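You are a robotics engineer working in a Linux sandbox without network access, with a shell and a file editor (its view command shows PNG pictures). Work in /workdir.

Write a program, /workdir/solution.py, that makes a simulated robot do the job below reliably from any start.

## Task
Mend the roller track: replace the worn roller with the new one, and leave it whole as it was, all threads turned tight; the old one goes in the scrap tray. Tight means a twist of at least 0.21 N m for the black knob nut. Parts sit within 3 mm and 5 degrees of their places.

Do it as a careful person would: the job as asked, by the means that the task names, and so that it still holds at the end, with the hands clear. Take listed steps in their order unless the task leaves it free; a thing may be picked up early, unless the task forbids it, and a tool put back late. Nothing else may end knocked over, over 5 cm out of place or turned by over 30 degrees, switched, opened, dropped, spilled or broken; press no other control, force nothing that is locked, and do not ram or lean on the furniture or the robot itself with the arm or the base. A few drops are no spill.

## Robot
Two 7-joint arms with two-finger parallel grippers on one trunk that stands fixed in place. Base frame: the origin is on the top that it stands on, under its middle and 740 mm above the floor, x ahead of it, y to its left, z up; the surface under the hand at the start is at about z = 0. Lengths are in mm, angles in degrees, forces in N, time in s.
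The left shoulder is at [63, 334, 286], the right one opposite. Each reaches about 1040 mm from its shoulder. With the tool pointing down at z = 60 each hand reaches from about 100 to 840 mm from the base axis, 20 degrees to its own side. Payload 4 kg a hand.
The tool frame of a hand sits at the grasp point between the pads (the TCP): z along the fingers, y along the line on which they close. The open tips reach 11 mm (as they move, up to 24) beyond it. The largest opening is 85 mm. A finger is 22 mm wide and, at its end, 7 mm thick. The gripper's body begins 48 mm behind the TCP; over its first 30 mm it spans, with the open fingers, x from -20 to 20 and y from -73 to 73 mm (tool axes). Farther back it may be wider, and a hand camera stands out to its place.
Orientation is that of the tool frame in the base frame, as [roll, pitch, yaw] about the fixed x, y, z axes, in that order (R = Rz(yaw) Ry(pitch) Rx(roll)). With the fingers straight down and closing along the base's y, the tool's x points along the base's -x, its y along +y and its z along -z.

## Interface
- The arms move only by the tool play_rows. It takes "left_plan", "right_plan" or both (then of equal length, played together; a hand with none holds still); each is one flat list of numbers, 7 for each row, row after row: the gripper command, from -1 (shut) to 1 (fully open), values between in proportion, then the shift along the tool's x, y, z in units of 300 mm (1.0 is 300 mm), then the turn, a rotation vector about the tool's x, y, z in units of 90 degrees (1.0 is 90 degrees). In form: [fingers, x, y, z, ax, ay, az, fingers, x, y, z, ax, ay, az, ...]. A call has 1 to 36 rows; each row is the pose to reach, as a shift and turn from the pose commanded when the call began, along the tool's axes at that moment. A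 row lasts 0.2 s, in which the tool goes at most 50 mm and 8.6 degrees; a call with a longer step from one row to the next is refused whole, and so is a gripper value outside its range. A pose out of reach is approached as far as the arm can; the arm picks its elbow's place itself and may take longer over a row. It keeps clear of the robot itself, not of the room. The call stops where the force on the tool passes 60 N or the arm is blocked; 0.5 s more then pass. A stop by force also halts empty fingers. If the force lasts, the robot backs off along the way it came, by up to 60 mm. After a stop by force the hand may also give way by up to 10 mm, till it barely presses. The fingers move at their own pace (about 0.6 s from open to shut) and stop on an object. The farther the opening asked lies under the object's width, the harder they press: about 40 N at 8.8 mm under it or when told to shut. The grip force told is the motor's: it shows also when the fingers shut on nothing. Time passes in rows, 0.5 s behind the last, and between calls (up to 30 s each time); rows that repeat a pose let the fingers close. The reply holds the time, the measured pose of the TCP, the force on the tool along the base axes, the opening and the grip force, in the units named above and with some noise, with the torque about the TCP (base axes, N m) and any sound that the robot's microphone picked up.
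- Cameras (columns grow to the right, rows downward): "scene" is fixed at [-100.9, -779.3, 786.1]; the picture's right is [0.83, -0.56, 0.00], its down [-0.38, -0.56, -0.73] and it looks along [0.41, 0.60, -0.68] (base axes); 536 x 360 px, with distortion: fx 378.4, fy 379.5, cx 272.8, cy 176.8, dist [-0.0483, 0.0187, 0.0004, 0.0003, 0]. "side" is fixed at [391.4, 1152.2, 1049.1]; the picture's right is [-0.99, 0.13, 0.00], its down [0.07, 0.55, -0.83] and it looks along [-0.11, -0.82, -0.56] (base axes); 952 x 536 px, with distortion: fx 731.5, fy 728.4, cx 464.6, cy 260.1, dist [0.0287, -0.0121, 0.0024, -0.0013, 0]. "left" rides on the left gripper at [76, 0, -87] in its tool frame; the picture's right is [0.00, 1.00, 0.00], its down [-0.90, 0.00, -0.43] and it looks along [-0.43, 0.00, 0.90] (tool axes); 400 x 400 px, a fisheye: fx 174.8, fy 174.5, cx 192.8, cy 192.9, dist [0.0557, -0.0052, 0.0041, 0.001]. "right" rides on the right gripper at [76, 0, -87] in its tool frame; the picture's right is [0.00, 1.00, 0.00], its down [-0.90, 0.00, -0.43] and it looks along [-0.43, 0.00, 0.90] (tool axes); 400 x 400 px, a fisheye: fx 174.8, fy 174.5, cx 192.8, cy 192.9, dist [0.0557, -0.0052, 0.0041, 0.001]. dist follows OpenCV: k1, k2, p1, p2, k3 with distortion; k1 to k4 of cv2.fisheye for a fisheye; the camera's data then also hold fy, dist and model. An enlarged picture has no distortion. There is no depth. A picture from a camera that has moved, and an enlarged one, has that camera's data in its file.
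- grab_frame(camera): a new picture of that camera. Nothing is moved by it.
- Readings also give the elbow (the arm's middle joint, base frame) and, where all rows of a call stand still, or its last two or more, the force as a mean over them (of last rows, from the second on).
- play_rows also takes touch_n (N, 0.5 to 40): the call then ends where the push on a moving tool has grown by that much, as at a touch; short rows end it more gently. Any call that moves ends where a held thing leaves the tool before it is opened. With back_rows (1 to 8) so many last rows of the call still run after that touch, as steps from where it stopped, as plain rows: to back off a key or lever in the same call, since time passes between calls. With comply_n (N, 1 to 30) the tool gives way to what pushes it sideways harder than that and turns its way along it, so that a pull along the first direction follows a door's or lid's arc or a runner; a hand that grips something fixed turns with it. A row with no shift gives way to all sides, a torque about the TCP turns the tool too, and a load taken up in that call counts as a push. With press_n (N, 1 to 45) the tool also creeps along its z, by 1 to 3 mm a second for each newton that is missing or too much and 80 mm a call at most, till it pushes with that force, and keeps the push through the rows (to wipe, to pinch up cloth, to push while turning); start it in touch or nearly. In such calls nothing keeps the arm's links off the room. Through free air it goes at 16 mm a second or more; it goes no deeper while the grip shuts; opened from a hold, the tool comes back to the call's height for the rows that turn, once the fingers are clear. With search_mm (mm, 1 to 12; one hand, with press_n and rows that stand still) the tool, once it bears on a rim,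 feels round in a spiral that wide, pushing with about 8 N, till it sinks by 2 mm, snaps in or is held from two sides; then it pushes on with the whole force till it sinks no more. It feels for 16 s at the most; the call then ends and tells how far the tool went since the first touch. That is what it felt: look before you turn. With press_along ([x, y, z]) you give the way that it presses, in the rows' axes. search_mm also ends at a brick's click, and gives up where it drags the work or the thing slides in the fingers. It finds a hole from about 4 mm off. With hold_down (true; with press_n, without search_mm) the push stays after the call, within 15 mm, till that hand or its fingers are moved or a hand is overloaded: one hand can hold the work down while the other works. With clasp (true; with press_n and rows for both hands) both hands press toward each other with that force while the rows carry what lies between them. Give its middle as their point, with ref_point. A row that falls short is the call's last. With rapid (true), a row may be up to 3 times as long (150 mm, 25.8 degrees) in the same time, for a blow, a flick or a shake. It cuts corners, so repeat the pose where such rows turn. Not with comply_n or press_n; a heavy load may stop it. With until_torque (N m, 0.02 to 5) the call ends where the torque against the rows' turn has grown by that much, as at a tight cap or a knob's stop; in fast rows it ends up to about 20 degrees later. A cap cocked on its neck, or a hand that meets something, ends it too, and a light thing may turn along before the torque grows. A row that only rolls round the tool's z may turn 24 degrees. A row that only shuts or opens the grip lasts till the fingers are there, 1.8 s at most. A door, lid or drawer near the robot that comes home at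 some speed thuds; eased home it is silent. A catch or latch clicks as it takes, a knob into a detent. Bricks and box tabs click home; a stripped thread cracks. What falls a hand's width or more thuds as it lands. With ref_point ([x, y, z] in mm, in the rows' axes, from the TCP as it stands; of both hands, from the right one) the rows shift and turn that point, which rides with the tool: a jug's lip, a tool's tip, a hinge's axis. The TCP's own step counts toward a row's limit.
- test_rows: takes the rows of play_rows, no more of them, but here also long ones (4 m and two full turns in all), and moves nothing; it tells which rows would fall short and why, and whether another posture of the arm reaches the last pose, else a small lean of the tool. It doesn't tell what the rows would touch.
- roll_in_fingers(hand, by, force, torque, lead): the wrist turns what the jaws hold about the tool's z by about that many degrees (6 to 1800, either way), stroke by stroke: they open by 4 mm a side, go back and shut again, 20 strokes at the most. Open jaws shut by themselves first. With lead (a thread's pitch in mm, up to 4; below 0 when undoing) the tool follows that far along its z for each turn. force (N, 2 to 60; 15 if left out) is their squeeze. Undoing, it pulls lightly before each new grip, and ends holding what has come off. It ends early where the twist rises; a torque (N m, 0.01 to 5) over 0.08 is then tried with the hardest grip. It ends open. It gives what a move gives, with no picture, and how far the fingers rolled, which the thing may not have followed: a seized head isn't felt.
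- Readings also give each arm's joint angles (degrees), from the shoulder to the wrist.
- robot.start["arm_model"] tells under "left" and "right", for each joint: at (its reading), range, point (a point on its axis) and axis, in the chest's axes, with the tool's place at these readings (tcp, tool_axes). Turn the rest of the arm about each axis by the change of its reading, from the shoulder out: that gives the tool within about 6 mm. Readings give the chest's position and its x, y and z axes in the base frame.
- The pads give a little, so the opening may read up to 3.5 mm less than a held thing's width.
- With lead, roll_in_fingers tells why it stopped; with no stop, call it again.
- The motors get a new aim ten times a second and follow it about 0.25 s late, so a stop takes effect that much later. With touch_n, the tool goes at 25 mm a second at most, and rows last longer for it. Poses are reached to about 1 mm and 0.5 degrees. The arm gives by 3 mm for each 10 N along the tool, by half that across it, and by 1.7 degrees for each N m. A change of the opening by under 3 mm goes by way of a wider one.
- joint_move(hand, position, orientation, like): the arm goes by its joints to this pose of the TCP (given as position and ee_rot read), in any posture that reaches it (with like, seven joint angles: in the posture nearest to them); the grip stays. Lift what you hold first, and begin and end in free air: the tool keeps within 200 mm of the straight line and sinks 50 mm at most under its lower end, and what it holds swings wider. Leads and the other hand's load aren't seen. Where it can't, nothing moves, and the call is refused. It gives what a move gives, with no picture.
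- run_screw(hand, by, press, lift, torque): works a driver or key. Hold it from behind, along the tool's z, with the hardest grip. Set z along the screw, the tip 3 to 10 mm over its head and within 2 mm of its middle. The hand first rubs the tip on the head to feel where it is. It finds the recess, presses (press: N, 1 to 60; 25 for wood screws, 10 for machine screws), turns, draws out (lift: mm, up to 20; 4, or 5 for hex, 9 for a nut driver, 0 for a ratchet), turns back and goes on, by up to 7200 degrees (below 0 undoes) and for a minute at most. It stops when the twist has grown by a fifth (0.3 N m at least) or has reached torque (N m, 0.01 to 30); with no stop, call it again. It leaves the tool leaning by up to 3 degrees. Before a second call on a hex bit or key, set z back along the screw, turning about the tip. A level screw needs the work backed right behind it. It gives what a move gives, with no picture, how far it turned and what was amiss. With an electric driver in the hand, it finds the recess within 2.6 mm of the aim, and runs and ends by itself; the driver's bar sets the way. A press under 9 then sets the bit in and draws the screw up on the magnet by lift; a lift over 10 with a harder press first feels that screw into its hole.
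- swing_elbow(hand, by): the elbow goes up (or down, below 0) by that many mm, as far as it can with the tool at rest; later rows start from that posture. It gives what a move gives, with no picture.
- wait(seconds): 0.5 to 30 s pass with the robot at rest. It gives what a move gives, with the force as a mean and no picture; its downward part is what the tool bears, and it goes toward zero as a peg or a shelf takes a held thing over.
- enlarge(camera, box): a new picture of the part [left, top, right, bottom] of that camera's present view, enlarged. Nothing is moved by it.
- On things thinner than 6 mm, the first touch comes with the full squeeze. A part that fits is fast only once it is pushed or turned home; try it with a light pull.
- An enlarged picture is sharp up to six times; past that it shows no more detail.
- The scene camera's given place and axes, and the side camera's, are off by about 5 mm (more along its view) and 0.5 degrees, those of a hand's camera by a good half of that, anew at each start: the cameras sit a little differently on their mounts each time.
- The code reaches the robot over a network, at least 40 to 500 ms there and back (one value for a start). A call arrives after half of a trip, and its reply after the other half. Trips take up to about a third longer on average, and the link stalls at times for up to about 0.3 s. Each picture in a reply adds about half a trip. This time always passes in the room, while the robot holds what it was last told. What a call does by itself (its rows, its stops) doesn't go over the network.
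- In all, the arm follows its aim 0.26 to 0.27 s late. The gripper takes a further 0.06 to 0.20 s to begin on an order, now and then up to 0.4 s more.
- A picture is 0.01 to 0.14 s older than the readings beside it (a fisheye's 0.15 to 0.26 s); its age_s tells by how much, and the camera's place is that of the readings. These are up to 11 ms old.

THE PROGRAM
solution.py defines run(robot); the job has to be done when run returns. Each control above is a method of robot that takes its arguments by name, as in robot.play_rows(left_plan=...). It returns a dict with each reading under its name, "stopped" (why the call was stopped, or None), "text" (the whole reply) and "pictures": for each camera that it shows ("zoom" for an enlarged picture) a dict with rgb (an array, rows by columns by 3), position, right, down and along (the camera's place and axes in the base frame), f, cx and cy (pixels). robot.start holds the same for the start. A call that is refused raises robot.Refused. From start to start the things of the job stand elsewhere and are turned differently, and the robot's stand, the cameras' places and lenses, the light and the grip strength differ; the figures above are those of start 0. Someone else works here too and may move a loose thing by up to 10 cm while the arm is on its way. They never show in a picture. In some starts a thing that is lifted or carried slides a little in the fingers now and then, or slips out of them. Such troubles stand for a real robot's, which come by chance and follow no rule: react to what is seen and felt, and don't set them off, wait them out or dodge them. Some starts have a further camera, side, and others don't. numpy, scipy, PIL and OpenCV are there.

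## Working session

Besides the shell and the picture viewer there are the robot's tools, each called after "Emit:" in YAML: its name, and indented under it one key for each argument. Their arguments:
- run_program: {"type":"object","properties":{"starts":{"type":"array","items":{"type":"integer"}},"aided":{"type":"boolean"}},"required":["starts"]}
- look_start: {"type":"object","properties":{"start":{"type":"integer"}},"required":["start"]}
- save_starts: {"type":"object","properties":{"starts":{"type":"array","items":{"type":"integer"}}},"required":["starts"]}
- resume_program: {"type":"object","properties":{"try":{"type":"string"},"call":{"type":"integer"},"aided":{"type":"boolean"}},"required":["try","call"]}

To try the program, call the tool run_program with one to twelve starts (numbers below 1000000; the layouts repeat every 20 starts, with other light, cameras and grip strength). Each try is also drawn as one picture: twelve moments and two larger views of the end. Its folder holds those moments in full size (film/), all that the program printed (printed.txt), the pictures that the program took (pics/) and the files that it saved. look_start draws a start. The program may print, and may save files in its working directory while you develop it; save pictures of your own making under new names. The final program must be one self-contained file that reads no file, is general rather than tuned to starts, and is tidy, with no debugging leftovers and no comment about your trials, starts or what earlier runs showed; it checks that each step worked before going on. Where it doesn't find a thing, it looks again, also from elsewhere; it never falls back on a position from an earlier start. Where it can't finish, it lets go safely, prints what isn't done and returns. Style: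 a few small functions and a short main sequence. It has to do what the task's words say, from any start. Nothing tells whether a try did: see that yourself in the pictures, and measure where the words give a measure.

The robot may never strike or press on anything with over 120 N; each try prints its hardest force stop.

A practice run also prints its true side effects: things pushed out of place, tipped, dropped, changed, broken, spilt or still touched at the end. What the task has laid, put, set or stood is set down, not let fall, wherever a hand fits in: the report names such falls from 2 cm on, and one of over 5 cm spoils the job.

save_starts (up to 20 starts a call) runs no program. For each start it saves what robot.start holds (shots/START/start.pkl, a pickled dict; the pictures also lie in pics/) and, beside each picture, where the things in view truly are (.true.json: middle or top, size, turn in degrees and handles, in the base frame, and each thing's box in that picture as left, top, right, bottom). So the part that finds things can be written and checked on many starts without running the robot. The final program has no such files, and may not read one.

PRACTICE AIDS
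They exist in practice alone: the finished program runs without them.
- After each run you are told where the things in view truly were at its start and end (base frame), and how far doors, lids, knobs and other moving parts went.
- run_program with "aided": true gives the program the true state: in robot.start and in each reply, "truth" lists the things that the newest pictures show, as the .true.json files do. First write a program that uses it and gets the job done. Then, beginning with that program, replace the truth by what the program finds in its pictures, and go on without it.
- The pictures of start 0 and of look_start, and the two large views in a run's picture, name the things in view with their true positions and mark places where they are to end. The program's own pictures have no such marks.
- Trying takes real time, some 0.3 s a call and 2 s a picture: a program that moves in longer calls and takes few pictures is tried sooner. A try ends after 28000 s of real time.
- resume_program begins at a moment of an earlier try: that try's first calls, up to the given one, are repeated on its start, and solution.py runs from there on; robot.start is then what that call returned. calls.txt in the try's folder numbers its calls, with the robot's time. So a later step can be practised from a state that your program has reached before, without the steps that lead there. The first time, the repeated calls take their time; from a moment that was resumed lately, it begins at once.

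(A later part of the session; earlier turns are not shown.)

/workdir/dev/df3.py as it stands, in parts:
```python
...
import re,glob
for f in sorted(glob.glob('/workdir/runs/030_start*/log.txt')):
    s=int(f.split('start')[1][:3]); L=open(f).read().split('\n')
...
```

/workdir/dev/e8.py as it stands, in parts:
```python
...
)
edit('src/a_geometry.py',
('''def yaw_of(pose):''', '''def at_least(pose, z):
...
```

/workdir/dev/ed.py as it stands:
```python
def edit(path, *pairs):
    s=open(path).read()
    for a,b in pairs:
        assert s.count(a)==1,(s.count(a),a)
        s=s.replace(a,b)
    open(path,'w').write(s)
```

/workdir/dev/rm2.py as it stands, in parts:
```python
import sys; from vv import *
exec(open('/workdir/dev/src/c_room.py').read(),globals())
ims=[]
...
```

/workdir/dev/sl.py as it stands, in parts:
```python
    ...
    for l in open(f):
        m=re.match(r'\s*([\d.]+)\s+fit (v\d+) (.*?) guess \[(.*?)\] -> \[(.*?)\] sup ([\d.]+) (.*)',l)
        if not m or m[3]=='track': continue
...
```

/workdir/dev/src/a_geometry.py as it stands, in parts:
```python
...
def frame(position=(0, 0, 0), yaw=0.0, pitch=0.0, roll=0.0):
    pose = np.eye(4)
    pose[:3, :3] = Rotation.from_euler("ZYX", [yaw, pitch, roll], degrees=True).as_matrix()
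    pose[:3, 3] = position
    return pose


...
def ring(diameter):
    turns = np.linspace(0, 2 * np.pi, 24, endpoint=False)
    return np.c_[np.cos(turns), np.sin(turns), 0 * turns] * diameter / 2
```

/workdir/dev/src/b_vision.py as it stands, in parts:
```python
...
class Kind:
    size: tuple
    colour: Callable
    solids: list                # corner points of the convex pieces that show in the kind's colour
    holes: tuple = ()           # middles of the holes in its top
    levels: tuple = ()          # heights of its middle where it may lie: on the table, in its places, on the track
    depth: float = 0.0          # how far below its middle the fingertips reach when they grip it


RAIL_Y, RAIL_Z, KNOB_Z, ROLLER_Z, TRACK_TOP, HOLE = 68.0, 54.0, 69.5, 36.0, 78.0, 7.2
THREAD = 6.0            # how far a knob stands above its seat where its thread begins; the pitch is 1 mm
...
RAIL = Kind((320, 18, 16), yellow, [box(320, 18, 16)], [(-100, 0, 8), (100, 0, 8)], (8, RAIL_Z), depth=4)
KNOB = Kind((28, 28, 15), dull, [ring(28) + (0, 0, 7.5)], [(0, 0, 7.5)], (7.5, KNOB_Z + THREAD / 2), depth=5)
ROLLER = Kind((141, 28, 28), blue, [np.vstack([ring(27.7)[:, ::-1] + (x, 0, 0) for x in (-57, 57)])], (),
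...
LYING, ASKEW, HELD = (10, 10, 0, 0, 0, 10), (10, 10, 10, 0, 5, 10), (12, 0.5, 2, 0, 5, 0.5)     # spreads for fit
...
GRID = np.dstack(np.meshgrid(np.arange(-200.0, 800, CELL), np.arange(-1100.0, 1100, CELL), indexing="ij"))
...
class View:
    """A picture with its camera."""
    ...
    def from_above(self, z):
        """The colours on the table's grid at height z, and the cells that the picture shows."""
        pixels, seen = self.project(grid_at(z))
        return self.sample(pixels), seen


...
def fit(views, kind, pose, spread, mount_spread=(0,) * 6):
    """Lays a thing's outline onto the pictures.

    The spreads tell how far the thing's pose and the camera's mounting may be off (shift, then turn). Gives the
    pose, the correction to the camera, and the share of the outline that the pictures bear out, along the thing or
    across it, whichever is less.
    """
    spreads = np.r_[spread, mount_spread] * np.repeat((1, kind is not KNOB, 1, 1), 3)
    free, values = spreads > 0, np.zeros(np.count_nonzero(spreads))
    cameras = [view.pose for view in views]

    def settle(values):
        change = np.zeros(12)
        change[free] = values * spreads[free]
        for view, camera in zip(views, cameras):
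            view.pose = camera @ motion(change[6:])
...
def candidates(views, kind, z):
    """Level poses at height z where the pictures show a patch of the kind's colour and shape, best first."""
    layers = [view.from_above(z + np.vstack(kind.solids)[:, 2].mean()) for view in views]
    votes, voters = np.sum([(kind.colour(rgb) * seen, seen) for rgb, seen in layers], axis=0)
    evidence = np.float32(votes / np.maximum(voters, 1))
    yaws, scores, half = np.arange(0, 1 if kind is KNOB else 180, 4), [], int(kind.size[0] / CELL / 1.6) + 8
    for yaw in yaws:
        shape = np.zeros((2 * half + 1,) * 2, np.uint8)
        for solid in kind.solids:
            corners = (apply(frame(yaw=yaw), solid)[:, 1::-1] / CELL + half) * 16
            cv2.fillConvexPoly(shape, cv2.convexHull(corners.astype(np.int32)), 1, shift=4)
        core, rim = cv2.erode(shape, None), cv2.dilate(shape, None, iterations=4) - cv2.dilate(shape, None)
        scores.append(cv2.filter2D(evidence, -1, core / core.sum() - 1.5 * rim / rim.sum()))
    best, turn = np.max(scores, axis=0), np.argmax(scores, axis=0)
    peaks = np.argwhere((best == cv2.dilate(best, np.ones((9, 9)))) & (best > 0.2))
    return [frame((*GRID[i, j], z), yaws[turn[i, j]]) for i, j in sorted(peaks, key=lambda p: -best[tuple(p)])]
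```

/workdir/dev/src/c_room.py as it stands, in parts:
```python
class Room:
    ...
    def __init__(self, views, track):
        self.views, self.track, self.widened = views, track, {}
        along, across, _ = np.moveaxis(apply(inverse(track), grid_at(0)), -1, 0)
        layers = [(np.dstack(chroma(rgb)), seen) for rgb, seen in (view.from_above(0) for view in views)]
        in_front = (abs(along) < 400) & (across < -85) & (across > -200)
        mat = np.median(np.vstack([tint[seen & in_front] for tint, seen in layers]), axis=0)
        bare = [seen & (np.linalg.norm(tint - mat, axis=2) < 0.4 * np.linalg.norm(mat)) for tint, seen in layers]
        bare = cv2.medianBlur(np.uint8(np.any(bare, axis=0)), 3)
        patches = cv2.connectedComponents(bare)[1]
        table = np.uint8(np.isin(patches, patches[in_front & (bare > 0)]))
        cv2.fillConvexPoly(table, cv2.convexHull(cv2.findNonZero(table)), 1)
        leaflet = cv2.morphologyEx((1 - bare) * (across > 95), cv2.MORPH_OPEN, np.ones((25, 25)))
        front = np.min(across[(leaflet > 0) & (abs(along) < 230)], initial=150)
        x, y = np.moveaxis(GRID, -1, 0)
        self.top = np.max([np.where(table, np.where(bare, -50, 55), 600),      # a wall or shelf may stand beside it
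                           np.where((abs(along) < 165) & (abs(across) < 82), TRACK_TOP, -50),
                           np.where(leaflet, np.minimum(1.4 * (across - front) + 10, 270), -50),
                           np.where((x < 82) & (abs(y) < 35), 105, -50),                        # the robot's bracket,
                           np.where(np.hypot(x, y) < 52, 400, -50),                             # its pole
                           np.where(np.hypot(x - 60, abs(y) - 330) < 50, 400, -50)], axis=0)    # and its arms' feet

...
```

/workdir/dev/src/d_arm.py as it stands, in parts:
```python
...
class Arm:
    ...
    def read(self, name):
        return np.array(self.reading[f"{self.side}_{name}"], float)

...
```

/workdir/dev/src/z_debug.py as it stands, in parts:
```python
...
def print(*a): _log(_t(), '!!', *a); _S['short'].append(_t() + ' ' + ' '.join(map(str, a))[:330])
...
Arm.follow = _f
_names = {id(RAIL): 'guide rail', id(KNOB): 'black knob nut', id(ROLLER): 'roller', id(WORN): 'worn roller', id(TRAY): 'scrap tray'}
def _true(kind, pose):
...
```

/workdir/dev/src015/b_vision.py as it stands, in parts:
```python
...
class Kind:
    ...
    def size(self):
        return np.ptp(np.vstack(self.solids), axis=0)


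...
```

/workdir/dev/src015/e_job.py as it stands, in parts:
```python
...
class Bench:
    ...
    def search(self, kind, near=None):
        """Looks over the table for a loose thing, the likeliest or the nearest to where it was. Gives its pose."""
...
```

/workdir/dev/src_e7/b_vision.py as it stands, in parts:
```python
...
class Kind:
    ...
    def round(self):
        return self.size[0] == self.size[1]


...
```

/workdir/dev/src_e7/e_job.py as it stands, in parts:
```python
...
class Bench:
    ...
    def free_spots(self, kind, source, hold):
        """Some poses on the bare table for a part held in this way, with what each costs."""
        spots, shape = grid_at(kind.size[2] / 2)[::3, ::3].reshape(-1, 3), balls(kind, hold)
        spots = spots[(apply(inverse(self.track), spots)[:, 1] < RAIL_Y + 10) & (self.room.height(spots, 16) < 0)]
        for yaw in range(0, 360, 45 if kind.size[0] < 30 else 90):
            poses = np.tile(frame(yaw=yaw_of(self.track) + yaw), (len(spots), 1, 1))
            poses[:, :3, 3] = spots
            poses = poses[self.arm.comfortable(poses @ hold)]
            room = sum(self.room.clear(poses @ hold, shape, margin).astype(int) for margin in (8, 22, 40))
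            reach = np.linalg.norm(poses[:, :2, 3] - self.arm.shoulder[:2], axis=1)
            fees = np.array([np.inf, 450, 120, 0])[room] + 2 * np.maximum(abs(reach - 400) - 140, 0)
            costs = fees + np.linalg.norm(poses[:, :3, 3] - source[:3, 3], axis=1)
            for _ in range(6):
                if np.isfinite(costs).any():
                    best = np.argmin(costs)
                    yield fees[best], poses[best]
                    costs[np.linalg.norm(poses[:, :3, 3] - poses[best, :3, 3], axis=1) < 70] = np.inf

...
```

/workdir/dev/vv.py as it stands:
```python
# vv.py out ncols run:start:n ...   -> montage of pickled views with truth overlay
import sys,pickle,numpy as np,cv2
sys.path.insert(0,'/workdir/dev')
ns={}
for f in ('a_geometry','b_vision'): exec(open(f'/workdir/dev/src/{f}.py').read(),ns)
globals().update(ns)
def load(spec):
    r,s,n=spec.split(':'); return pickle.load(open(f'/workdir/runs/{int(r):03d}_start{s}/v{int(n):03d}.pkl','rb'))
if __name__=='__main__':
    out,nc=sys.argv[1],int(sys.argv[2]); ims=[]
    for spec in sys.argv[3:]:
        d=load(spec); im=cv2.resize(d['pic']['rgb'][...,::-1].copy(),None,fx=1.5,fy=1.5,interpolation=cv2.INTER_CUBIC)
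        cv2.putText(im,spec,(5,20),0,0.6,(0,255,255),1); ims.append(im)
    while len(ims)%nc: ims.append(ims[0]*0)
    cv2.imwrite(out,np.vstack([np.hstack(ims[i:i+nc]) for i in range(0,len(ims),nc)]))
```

View /tmp/m1.png

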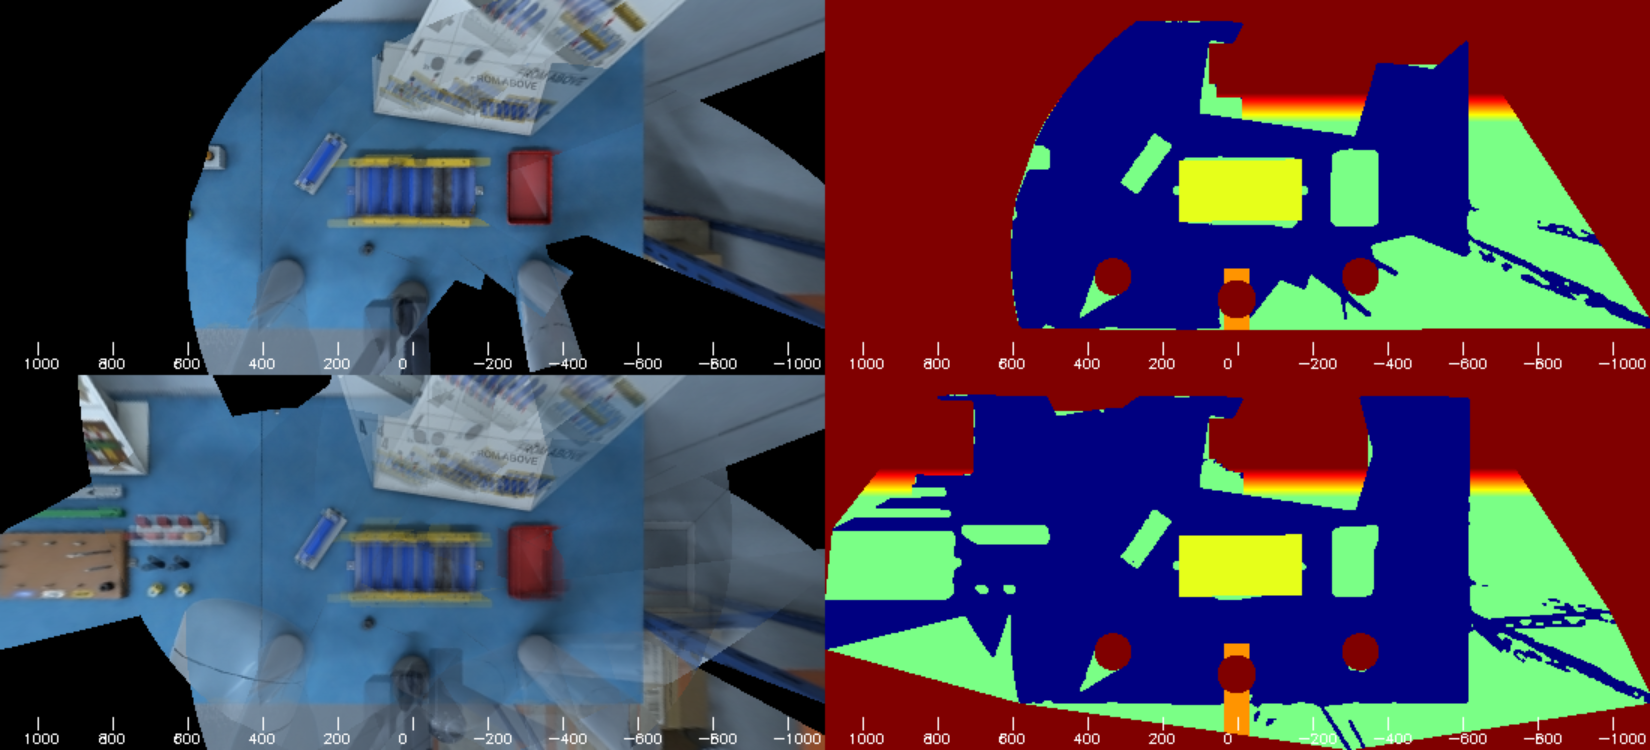

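View /tmp/m2.png

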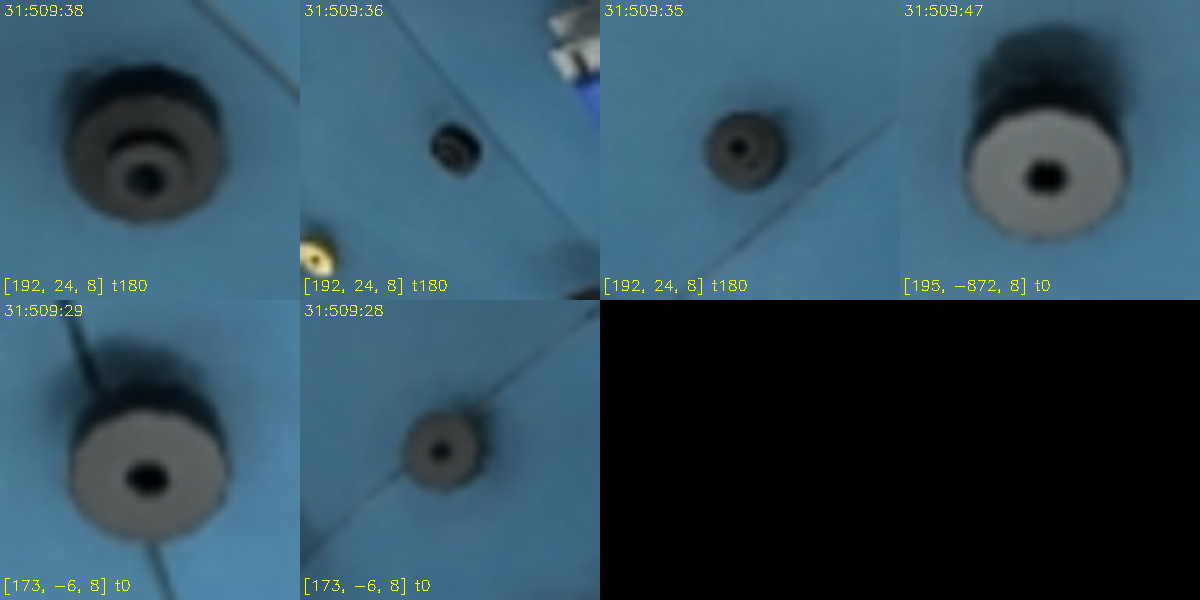

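View /tmp/m3.png

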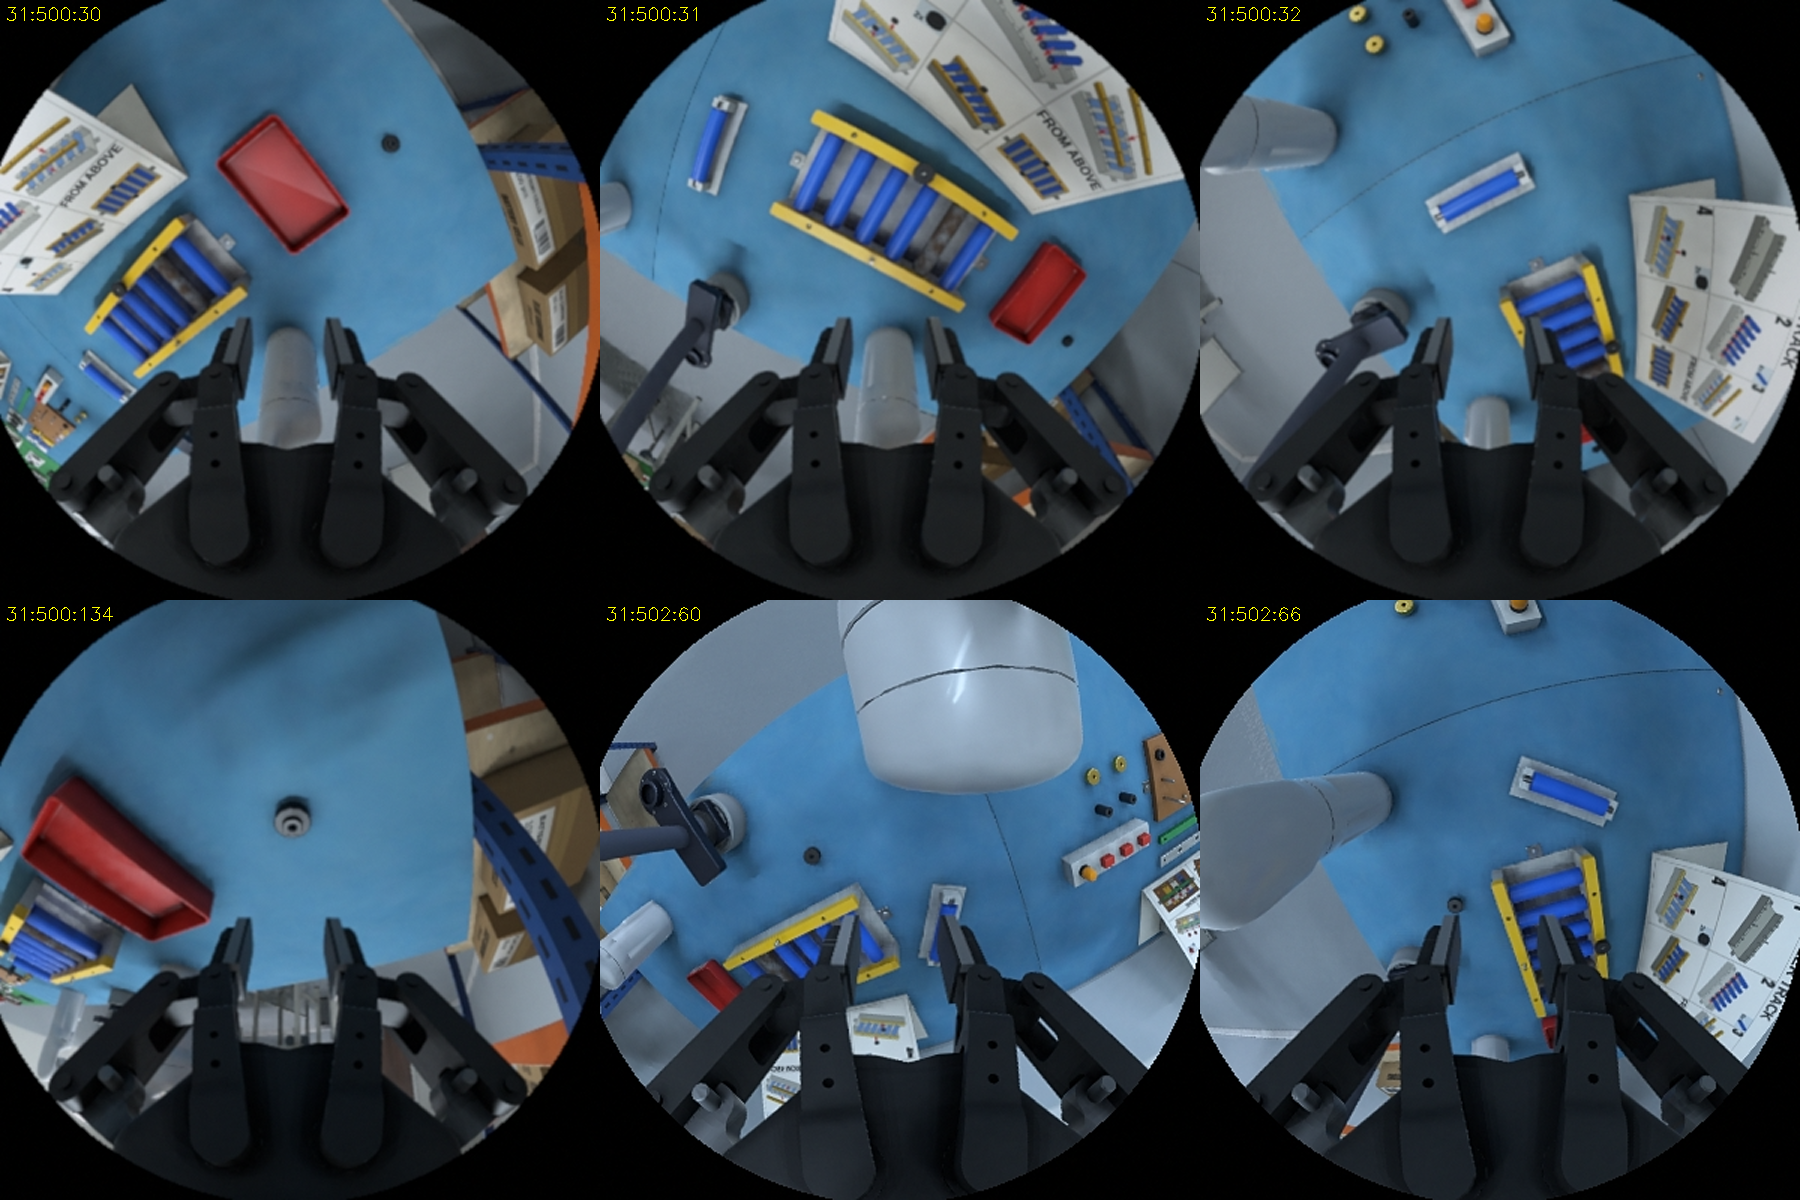

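```bash
cd /workdir/dev; cat > ud.py <<'E'
import sys,glob,re,os; from vv import *
import vv
src=open('/workdir/dev/src/b_vision.py').read().replace('kind is not KNOB','kind.size[0] > 30').replace('kind is KNOB','kind.size[0] < 30')
exec(src,vv.ns); globals().update(vv.ns)
rng=np.random.default_rng(0)
def caps(z): return Kind((28,28,15),dull,[ring(28)+(0,0,z)],[(0,0,7.5)],(7.5,),depth=5)
models=[KNOB,caps(1.5),caps(0)]
rows=[]
for d in sorted(glob.glob('/workdir/runs/03[01]_start*')):
    if not os.path.exists(d+'/log.txt'): continue
    L=open(d+'/log.txt').read().split('\n'); nv=1;wide=False; last=0
    for l in L:
        m=re.search(r'fit v(\d+) black knob nut guess',l)
        if '> survey' in l: nv=7 if 'True' in l else 3
        elif m:
            n=int(m.group(1))
            if n==last: continue
            last=n
            ds=[pickle.load(open(d+'/v%03d.pkl'%k,'rb')) for k in range(n-nv+1,n+1)]; k=nv; nv=1
            g=np.array(re.search(r'guess \[(.*?)\]',l).group(1).split(),float)
            if k==1 and g[2]>12: continue
            T={tuple(t['centre']):t for q in ds for t in q['truth'] or [] if t['name']=='black knob nut' and 'centre' in t and t['centre'][2]<10}
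            views=[View(q['pic'],q['corr'],q['gap']) for q in ds]
            for t in T.values():
                c=np.array(t['centre'],float); c[2]=7.5
                if k==1 and np.hypot(*(c-g[:3])[:2])>20: continue
                if t['tilt']<90 and rng.random()>0.35 and k>1: continue
                out=[]
                for M in models:
                    p,_,s=fit(views,M,frame(c+np.r_[rng.normal(0,2,2),0]),LYING); out+=[s,np.hypot(*(p[:3,3]-c)[:2])]
                rows.append((t['tilt']>90,k,d[-12:],n,out))
for r in sorted(rows,key=lambda r:r[:2]): print(r[:4],' '.join('%.2f/%.1f'%(r[4][i],r[4][i+1]) for i in range(0,6,2)))
E
time python3 ud.py > /tmp/ud.txt; grep -c . /tmp/ud.txt; grep '^(True' /tmp/ud.txt; grep '^(False' /tmp/ud.txt | awk 'NR%3==0'
```

```text
72
(True, 1, '030_start403', 69) 0.78/1.5 0.83/0.7 0.89/1.0
(True, 1, '030_start403', 73) 0.83/0.9 1.00/0.5 1.00/0.9
(True, 1, '030_start403', 81) 0.72/2.9 0.83/0.6 0.83/0.2
(True, 1, '030_start403', 89) 0.94/1.4 1.00/0.9 1.00/1.3
(True, 1, '030_start403', 115) 0.83/1.4 0.78/0.3 0.78/0.3
(True, 1, '030_start404', 75) 0.83/1.7 0.94/1.2 1.00/1.3
(True, 1, '030_start409', 128) 1.00/1.3 0.94/0.4 1.00/0.9
(True, 1, '031_start509', 38) 0.61/1.4 0.94/2.0 0.83/3.1
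(True, 3, '030_start403', 13) 0.30/5.2 0.63/0.6 0.63/0.7
(True, 3, '030_start403', 19) 0.50/0.9 0.65/1.0 0.67/0.9
(True, 3, '030_start403', 19) 0.37/5.3 0.57/1.7 0.63/1.0
(True, 3, '030_start403', 68) 0.48/1.1 0.57/0.9 0.67/0.8
(True, 3, '030_start403', 68) 0.30/3.9 0.50/1.0 0.50/0.8
(True, 3, '030_start403', 72) 0.46/1.0 0.69/1.7 0.67/1.8
(True, 3, '030_start403', 72) 0.26/4.3 0.63/1.2 0.63/1.3
(True, 3, '030_start404', 16) 0.47/1.0 0.64/0.4 0.75/0.7
(True, 3, '030_start404', 74) 0.67/1.2 0.78/0.5 0.78/0.7
(True, 3, '030_start409', 127) 0.81/2.2 0.81/1.7 0.86/1.1
(True, 3, '031_start509', 37) 0.53/1.2 0.69/1.3 0.67/1.9
(True, 7, '030_start403', 80) 0.54/0.9 0.76/1.2 0.79/1.3
(True, 7, '030_start403', 80) 0.43/4.2 0.61/1.8 0.61/1.2
(True, 7, '030_start403', 88) 0.48/0.7 0.69/0.9 0.73/1.0
(True, 7, '030_start403', 88) 0.49/3.3 0.68/1.9 0.75/1.7
(True, 7, '030_start403', 97) 0.49/1.2 0.64/1.1 0.69/1.0
(True, 7, '030_start403', 105) 0.54/1.4 0.69/1.4 0.73/1.4
(True, 7, '030_start403', 114) 0.57/1.0 0.73/1.4 0.74/1.4
(True, 7, '030_start403', 114) 0.69/1.1 0.76/0.7 0.79/0.7
(True, 7, '030_start403', 123) 0.56/0.9 0.72/1.2 0.77/1.2
(False, 1, '030_start407', 61) 1.00/0.1 0.72/3.6 0.67/4.4
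(False, 1, '030_start414', 115) 1.00/0.7 0.67/4.6 0.67/5.6
(False, 1, '031_start500', 150) 1.00/0.5 0.67/4.5 0.56/5.6
(False, 1, '031_start505', 38) 1.00/1.3 0.67/4.1 0.67/4.8
(False, 3, '030_start405', 13) 0.89/0.5 0.94/1.1 0.83/1.3
(False, 3, '030_start413', 65) 0.89/0.8 0.92/0.8 0.86/0.9
(False, 3, '030_start414', 118) 0.86/1.3 0.92/2.3 0.92/2.4
(False, 7, '030_start402', 24) 0.86/1.1 0.86/2.8 0.82/2.4
(False, 7, '030_start404', 86) 0.85/0.8 0.84/1.3 0.72/1.1
(False, 7, '030_start406', 105) 0.64/0.7 0.67/0.8 0.60/0.7
(False, 7, '030_start413', 76) 0.86/1.0 0.85/0.7 0.76/0.6
(False, 7, '030_start413', 125) 0.81/1.1 0.88/0.9 0.83/0.8
(False, 7, '030_start419', 23) 0.76/1.2 0.82/1.4 0.78/1.5
(False, 7, '030_start419', 74) 0.83/1.3 0.86/1.4 0.75/1.5
real	0m51.394s
user	0m50.645s
sys	0m0.696s
```

```bash
cd /workdir/dev; cat > ud2.py <<'E'
import sys,glob,re,os; from vv import *
import vv
src=open('/workdir/dev/src/b_vision.py').read().replace('kind is not KNOB','kind.size[0] > 30').replace('kind is KNOB','kind.size[0] < 30')
exec(src,vv.ns); globals().update(vv.ns)
def caps(z): return Kind((28,28,15),dull,[ring(28)+(0,0,z)],[(0,0,7.5)],(7.5,),depth=5)
models=[KNOB,caps(1)]
rows=[]
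for d in sorted(glob.glob('/workdir/runs/0[23]*_start*')+glob.glob('/workdir/runs/01[5-9]_start*')):
    if not os.path.exists(d+'/log.txt'): continue
    L=open(d+'/log.txt').read().split('\n'); prev=''
    for l in L:
        m=re.search(r'fit v(\d+) black knob nut guess',l)
        if m and 'choose' in prev:
            n=int(m.group(1)); q=pickle.load(open(d+'/v%03d.pkl'%n,'rb'))
            g=np.array(re.search(r'guess \[(.*?)\]',l).group(1).split(),float)
            if g[2]<12:
                views=[View(q['pic'],q['corr'],q['gap'])]
                out=[fit(views,M,frame(g[:3]),LYING) for M in models]
                T=[t for t in q['truth'] or [] if t['name']=='black knob nut' and 'centre' in t and np.hypot(*(t['centre']-g[:3])[:2])<20]
                rows.append((round(out[0][2]-out[1][2],2),round(out[0][2],2),round(out[1][2],2),d[-12:],n,[o[0][:2,3].round(1).tolist() for o in out],[(t['centre'],t['tilt']) for t in T]))
        prev=l
print(len(rows))
for r in sorted(rows)[:40]: print(r)
E
time python3 ud2.py
```

```text
86
(np.float64(-0.39), np.float64(0.61), np.float64(1.0), '031_start509', 33, [[197.2, -872.3], [194.0, -871.2]], [])
(np.float64(-0.39), np.float64(0.61), np.float64(1.0), '031_start509', 38, [[193.2, 23.3], [190.8, 26.1]], [([192.0, 24.0, 8.0], 180)])
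(np.float64(-0.28), np.float64(0.67), np.float64(0.94), '031_start505', 33, [[257.5, -775.5], [256.0, -774.9]], [])
(np.float64(-0.17), np.float64(0.56), np.float64(0.72), '030_start403', 81, [[358.4, 228.5], [359.0, 226.6]], [([358.0, 230.0, 8.0], 180)])
(np.float64(-0.17), np.float64(0.83), np.float64(1.0), '030_start403', 73, [[355.5, 230.3], [353.7, 230.6]], [([358.0, 230.0, 8.0], 180)])
(np.float64(-0.11), np.float64(0.72), np.float64(0.83), '031_start500', 134, [[259.4, -681.9], [255.4, -679.2]], [])
(np.float64(-0.11), np.float64(0.89), np.float64(1.0), '030_start403', 89, [[343.1, 131.5], [341.5, 131.1]], [([342.0, 132.0, 8.0], 180)])
(np.float64(-0.06), np.float64(0.89), np.float64(0.94), '030_start404', 75, [[124.7, 58.2], [124.0, 57.5]], [([123.0, 58.0, 8.0], 180)])
(np.float64(0.0), np.float64(0.83), np.float64(0.83), 's/019_start3', 53, [[303.9, 172.9], [302.4, 170.9]], [([304.0, 173.0, 8.0], 0)])
(np.float64(0.0), np.float64(0.94), np.float64(0.94), '030_start409', 128, [[83.7, -601.9], [83.2, -600.5]], [([83.0, -601.0, 8.0], 180)])
(np.float64(0.06), np.float64(0.67), np.float64(0.61), '030_start407', 56, [[295.8, -18.3], [295.4, -19.0]], [([296.0, -19.0, 8.0], 0)])
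(np.float64(0.06), np.float64(0.72), np.float64(0.67), '/019_start16', 58, [[113.1, 112.4], [113.0, 112.3]], [([113.0, 111.0, 8.0], 0)])
(np.float64(0.06), np.float64(0.83), np.float64(0.78), '030_start403', 69, [[356.2, 228.1], [354.9, 227.1]], [([358.0, 230.0, 8.0], 180)])
(np.float64(0.06), np.float64(0.83), np.float64(0.78), 's/018_start2', 53, [[64.5, 135.6], [63.1, 133.3]], [([64.0, 136.0, 8.0], 0)])
(np.float64(0.06), np.float64(0.83), np.float64(0.78), 's/019_start3', 58, [[269.0, 208.4], [267.2, 206.5]], [([269.0, 208.0, 8.0], 0)])
(np.float64(0.11), np.float64(0.83), np.float64(0.72), '030_start403', 115, [[344.2, -62.6], [342.8, -62.3]], [([343.0, -62.0, 8.0], 180)])
(np.float64(0.11), np.float64(0.83), np.float64(0.72), 's/020_start6', 58, [[135.4, 112.0], [133.8, 110.3]], [([136.0, 112.0, 8.0], 0)])
(np.float64(0.17), np.float64(0.89), np.float64(0.72), '021_start123', 58, [[267.2, 208.6], [265.6, 206.8]], [([267.0, 208.0, 8.0], 0)])
(np.float64(0.17), np.float64(0.89), np.float64(0.72), '030_start406', 79, [[63.0, 148.1], [61.5, 145.8]], [([63.0, 148.0, 8.0], 0)])
(np.float64(0.17), np.float64(0.94), np.float64(0.78), '021_start118', 58, [[135.7, 110.8], [134.1, 108.5]], [([136.0, 111.0, 8.0], 0)])
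(np.float64(0.17), np.float64(0.94), np.float64(0.78), '021_start120', 53, [[207.0, 16.3], [204.7, 15.1]], [([207.0, 17.0, 8.0], 0)])
(np.float64(0.17), np.float64(0.94), np.float64(0.78), 's/018_start0', 61, [[208.1, 15.6], [205.7, 14.6]], [([209.0, 16.0, 8.0], 0)])
(np.float64(0.17), np.float64(1.0), np.float64(0.83), '021_start110', 53, [[327.7, 136.8], [326.2, 135.6]], [([328.0, 137.0, 8.0], 0)])
(np.float64(0.22), np.float64(0.89), np.float64(0.67), '/019_start16', 53, [[316.5, 174.3], [316.3, 174.3]], [([316.0, 174.0, 8.0], 0)])
(np.float64(0.22), np.float64(0.94), np.float64(0.72), '/019_start13', 67, [[303.5, -102.4], [301.2, -103.2]], [([304.0, -103.0, 8.0], 0)])
(np.float64(0.22), np.float64(0.94), np.float64(0.72), '021_start110', 58, [[123.0, 87.7], [120.8, 84.6]], [([124.0, 88.0, 8.0], 0)])
(np.float64(0.22), np.float64(0.94), np.float64(0.72), '021_start115', 53, [[62.8, 147.5], [61.2, 145.5]], [([63.0, 148.0, 8.0], 0)])
(np.float64(0.22), np.float64(0.94), np.float64(0.72), '030_start414', 110, [[171.5, -83.2], [169.2, -84.4]], [([172.0, -83.0, 8.0], 0)])
(np.float64(0.22), np.float64(1.0), np.float64(0.78), '/020_start13', 53, [[304.4, -102.4], [302.4, -101.9]], [([305.0, -103.0, 8.0], 0)])
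(np.float64(0.22), np.float64(1.0), np.float64(0.78), '022_start214', 134, [[358.0, -116.9], [355.8, -117.9]], [([358.0, -117.0, 8.0], 0)])
(np.float64(0.22), np.float64(1.0), np.float64(0.78), '031_start500', 29, [[219.3, -12.1], [217.9, -14.3]], [([220.0, -12.0, 8.0], 0)])
(np.float64(0.28), np.float64(0.94), np.float64(0.67), '021_start111', 53, [[351.2, -18.6], [349.4, -20.3]], [([352.0, -19.0, 8.0], 0)])
(np.float64(0.28), np.float64(0.94), np.float64(0.67), '021_start111', 58, [[111.0, 88.5], [108.9, 85.7]], [([111.0, 88.0, 8.0], 0)])
(np.float64(0.28), np.float64(0.94), np.float64(0.67), '021_start115', 58, [[135.7, 111.1], [134.2, 109.0]], [([136.0, 111.0, 8.0], 0)])
(np.float64(0.28), np.float64(0.94), np.float64(0.67), '021_start122', 57, [[63.7, 160.0], [62.2, 158.0]], [([65.0, 161.0, 8.0], 0)])
(np.float64(0.28), np.float64(0.94), np.float64(0.67), '021_start123', 53, [[291.8, 161.2], [291.6, 161.1]], [([292.0, 161.0, 8.0], 0)])
(np.float64(0.28), np.float64(0.94), np.float64(0.67), '030_start413', 66, [[306.1, -140.2], [303.5, -140.6]], [([306.0, -140.0, 8.0], 0)])
(np.float64(0.28), np.float64(0.94), np.float64(0.67), 's/018_start2', 65, [[137.5, 111.9], [136.0, 109.8]], [([137.0, 112.0, 8.0], 0)])
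(np.float64(0.28), np.float64(0.94), np.float64(0.67), 's/020_start4', 57, [[171.4, 77.5], [169.4, 75.9]], [([172.0, 77.0, 8.0], 0)])
(np.float64(0.28), np.float64(0.94), np.float64(0.67), 's/020_start5', 58, [[184.3, 4.9], [182.3, 1.8]], [([184.0, 4.0, 8.0], 0)])
real	0m25.677s
user	0m24.210s
sys	0m0.262s
```

```bash
cd /workdir/dev; sed -i 's/^models=.*/models=[7.5,3,1]/; s/p,_,s=fit(views,M,frame(c+np.r_\[rng.normal(0,2,2),0\]),LYING)/p,_,s=fit(views,KNOB,frame(c+np.r_[rng.normal(0,2,2),M-7.5]),LYING)/' ud.py; python3 ud.py > /tmp/ud.txt;  grep '^(True' /tmp/ud.txt; grep '^(False' /tmp/ud.txt | awk 'NR%4==0'
python3 - <<'E'
from vv import *
for ns_ in ((30,31,32),range(33,40),(134,)):
    ds=[load(f'31:500:{n}') for n in ns_]; views=[View(q['pic'],q['corr'],q['gap']) for q in ds]
    for z in (7.5,3,1):
        p,_,s=fit(views,KNOB,frame((256,-680,z)),LYING); print(z,p[:2,3].round(1),round(s,2))
E
```

```text
(True, 1, '030_start403', 69) 0.78/1.5 0.72/0.5 0.78/1.2
(True, 1, '030_start403', 73) 0.83/0.9 0.83/0.6 0.78/1.2
(True, 1, '030_start403', 81) 0.72/2.9 0.61/0.9 0.56/0.2
(True, 1, '030_start403', 89) 0.94/1.4 0.94/0.9 1.00/1.4
(True, 1, '030_start403', 115) 0.83/1.4 0.78/0.6 0.78/1.1
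(True, 1, '030_start404', 75) 0.83/1.7 0.83/1.0 0.83/1.2
(True, 1, '030_start409', 128) 1.00/1.3 1.00/0.4 1.00/1.1
(True, 1, '031_start509', 38) 0.61/1.4 0.67/1.4 0.67/2.7
(True, 3, '030_start403', 13) 0.30/5.2 0.67/0.8 0.63/1.0
(True, 3, '030_start403', 19) 0.50/0.9 0.67/1.1 0.67/1.1
(True, 3, '030_start403', 19) 0.37/5.3 0.52/2.6 0.57/1.4
(True, 3, '030_start403', 68) 0.48/1.1 0.61/0.6 0.57/0.8
(True, 3, '030_start403', 68) 0.30/3.9 0.44/1.6 0.41/0.8
(True, 3, '030_start403', 72) 0.46/1.0 0.67/1.6 0.67/1.8
(True, 3, '030_start403', 72) 0.26/4.3 0.57/1.3 0.59/1.2
(True, 3, '030_start404', 16) 0.47/1.0 0.64/1.1 0.75/1.1
(True, 3, '030_start404', 74) 0.67/1.2 0.72/1.0 0.78/0.2
(True, 3, '030_start409', 127) 0.81/2.2 0.81/1.5 0.78/1.1
(True, 3, '031_start509', 37) 0.53/1.2 0.64/0.6 0.64/1.5
(True, 7, '030_start403', 80) 0.54/0.9 0.68/0.6 0.70/1.0
(True, 7, '030_start403', 80) 0.43/4.2 0.60/2.0 0.58/1.3
(True, 7, '030_start403', 88) 0.48/0.7 0.68/0.9 0.70/1.2
(True, 7, '030_start403', 88) 0.49/3.3 0.68/2.1 0.69/1.6
(True, 7, '030_start403', 97) 0.49/1.2 0.64/0.6 0.67/0.9
(True, 7, '030_start403', 105) 0.54/1.4 0.66/1.2 0.63/1.2
(True, 7, '030_start403', 114) 0.57/1.0 0.67/1.0 0.69/1.3
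(True, 7, '030_start403', 114) 0.69/1.1 0.75/0.5 0.74/0.5
(True, 7, '030_start403', 123) 0.56/0.9 0.67/1.2 0.66/1.2
(False, 1, '030_start413', 66) 0.94/0.3 1.00/1.9 1.00/2.7
(False, 1, '031_start500', 29) 1.00/0.7 1.00/2.4 0.94/3.2
(False, 1, '031_start505', 38) 1.00/1.3 1.00/3.4 1.00/4.5
(False, 3, '030_start405', 19) 0.94/0.3 0.92/1.4 0.86/1.8
(False, 3, '030_start413', 69) 0.92/0.7 0.92/0.7 0.83/1.0
(False, 7, '030_start402', 24) 0.86/1.1 0.86/2.9 0.78/3.6
(False, 7, '030_start404', 110) 0.81/0.3 0.80/2.3 0.69/3.3
(False, 7, '030_start409', 147) 0.93/0.9 0.94/2.5 0.76/3.0
(False, 7, '030_start413', 125) 0.81/1.1 0.86/1.4 0.83/2.3
(False, 7, '030_start419', 30) 0.76/1.5 0.80/2.6 0.82/2.3
(False, 7, '031_start502', 66) 0.91/0.9 0.82/2.4 0.75/3.1
7.5 [ 258.2 -676.6] 0.42
3 [ 257.6 -678.2] 0.44
1 [ 257.1 -679.4] 0.47
7.5 [ 258.  -677.4] 0.32
3 [ 257.  -679.1] 0.47
1 [ 256.4 -680.1] 0.54
7.5 [ 259.2 -681.6] 0.72
3 [ 256.2 -680.1] 0.78
1 [ 256.9 -681.2] 0.56
```

```bash
cd /workdir/dev; cat > e10.py <<'E'
from ed import edit
edit('src/a_geometry.py',
("(7.5, KNOB_Z + THREAD / 2), depth=5)", "(7.5, 2, KNOB_Z + THREAD / 2), depth=5)"),
("    levels: tuple = ()          # heights of its middle where it may lie: on the table, in its places, on the track",
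 "    levels: tuple = ()          # heights at which to look for it: on the table, upside down, in or on the track"))
edit('src/c_room.py',
("        table = np.uint8(np.isin(patches, patches[in_front & (bare > 0)]))\n",
 "        table = np.uint8(np.isin(patches, patches[in_front & (bare > 0)]))\n"
 "        table = cv2.morphologyEx(table, cv2.MORPH_OPEN, np.ones((17, 17)), borderValue=0)   # a blue post is no mat\n"))
E
python3 e10.py
cat > rm3.py <<'E'
import sys,glob,re,os; from vv import *
src=open('/workdir/dev/src/c_room.py').read(); exec(src,globals()); New=Room
exec(re.sub(r'        table = cv2.morphologyEx.*\n','',src),globals()); Old=Room
ims=[]; done=set()
for d in sorted(glob.glob('/workdir/runs/0[123]*_start*'))[::-1]:
    s=int(d.split('start')[1])
    if not os.path.exists(d+'/v007.pkl') or s%20 in done or not os.path.exists(d+'/log.txt'): continue
    m=re.search(r'fit v004 track guess \[.*?\] -> \[(.*?)\]',open(d+'/log.txt').read())
    if not m: continue
    done.add(s%20); g=np.array(m.group(1).split(),float)
    ds=[pickle.load(open(d+'/v%03d.pkl'%k,'rb')) for k in (5,6,7)]
    views=[View(q['pic'],q['corr'],q['gap']) for q in ds]
    a,b=Old(views,frame(g[:3],g[3])),New(views,frame(g[:3],g[3]))
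    rgb=np.zeros(GRID.shape[:2]+(3,));w=np.zeros(GRID.shape[:2])
    for v in views:
        x,seen=v.from_above(0); rgb+=x*seen[...,None]; w+=seen
    rgb=np.ascontiguousarray((rgb/np.maximum(w,1)[...,None]).astype(np.uint8)[::-1,::-1,::-1])
    for r,c in ((a,(0,0,255)),(b,(0,255,0))):
        cs,_=cv2.findContours(np.ascontiguousarray(np.uint8(r.top<600)[::-1,::-1]),cv2.RETR_LIST,cv2.CHAIN_APPROX_SIMPLE); cv2.drawContours(rgb,cs,-1,c,1)
    cv2.putText(rgb,str(s),(5,20),0,0.6,(0,255,255),1); ims.append((s%20,rgb))
ims=[i for _,i in sorted(ims,key=lambda e:e[0])]
while len(ims)%3: ims.append(ims[0]*0)
cv2.imwrite('/tmp/m1.png',np.vstack([np.hstack(ims[i:i+3]) for i in range(0,len(ims),3)]))
E
python3 rm3.py
```

```text
Traceback (most recent call last):
  File "/workdir/dev/e10.py", line 2, in <module>
    edit('src/a_geometry.py',
    ~~~~^^^^^^^^^^^^^^^^^^^^^
  File "/workdir/dev/ed.py", line 4, in edit
    assert s.count(a)==1,(s.count(a),a)
           ^^^^^^^^^^^^^
AssertionError: (0, '(7.5, KNOB_Z + THREAD / 2), depth=5)')
```

View /tmp/m1.png

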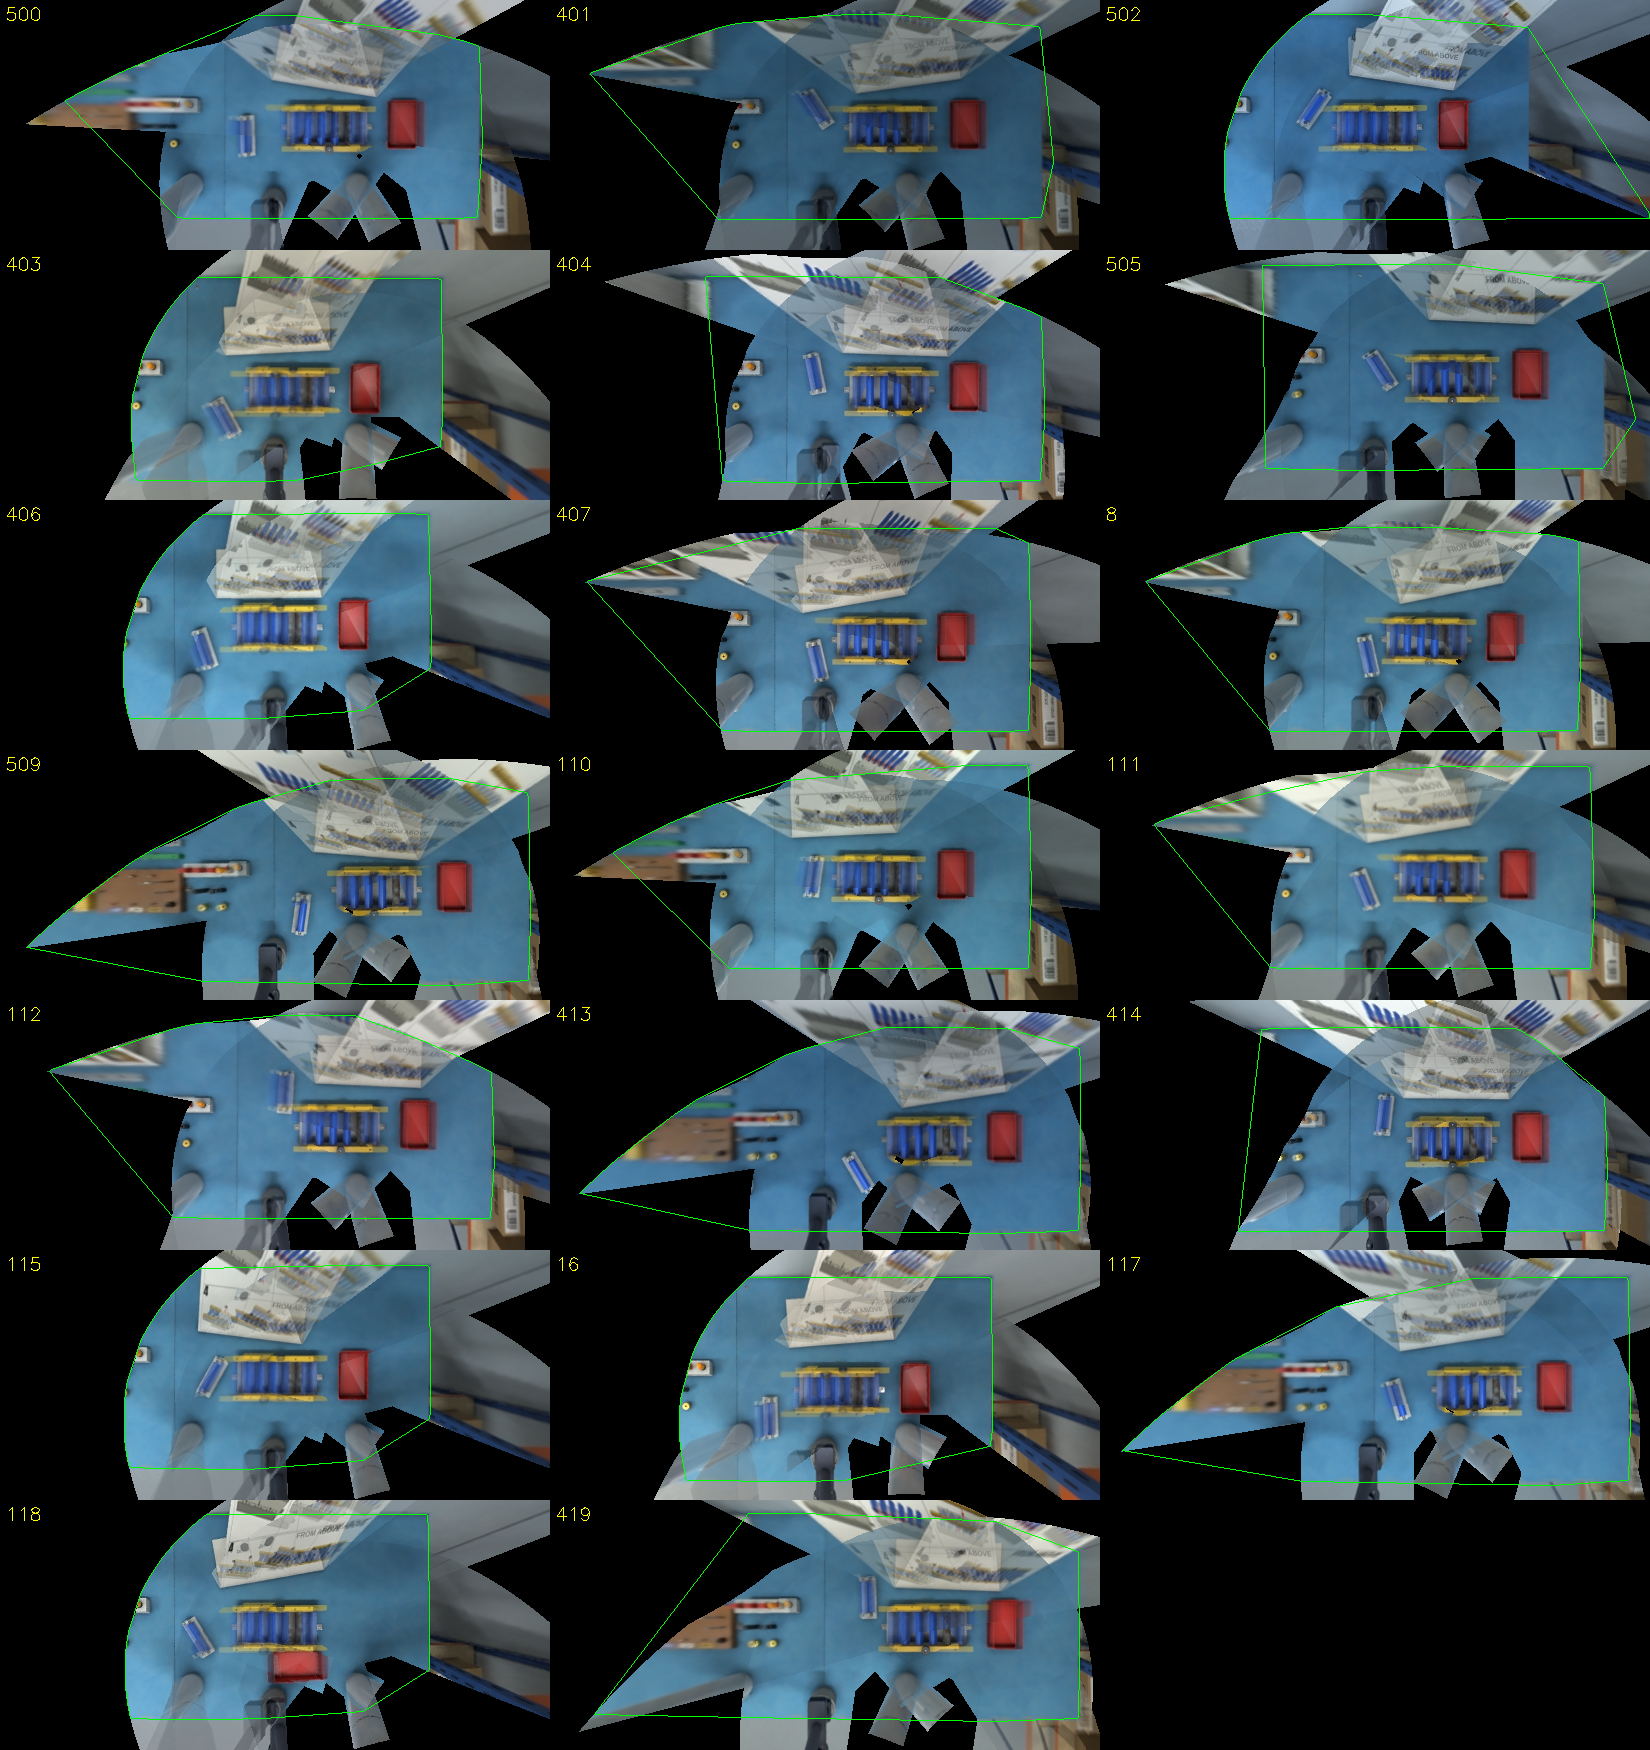

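```bash
cd /workdir/dev; sed -i "s#src/a_geometry.py#src/b_vision.py#" e10.py; python3 e10.py && python3 rm3.py
```

```text
(no output)
```

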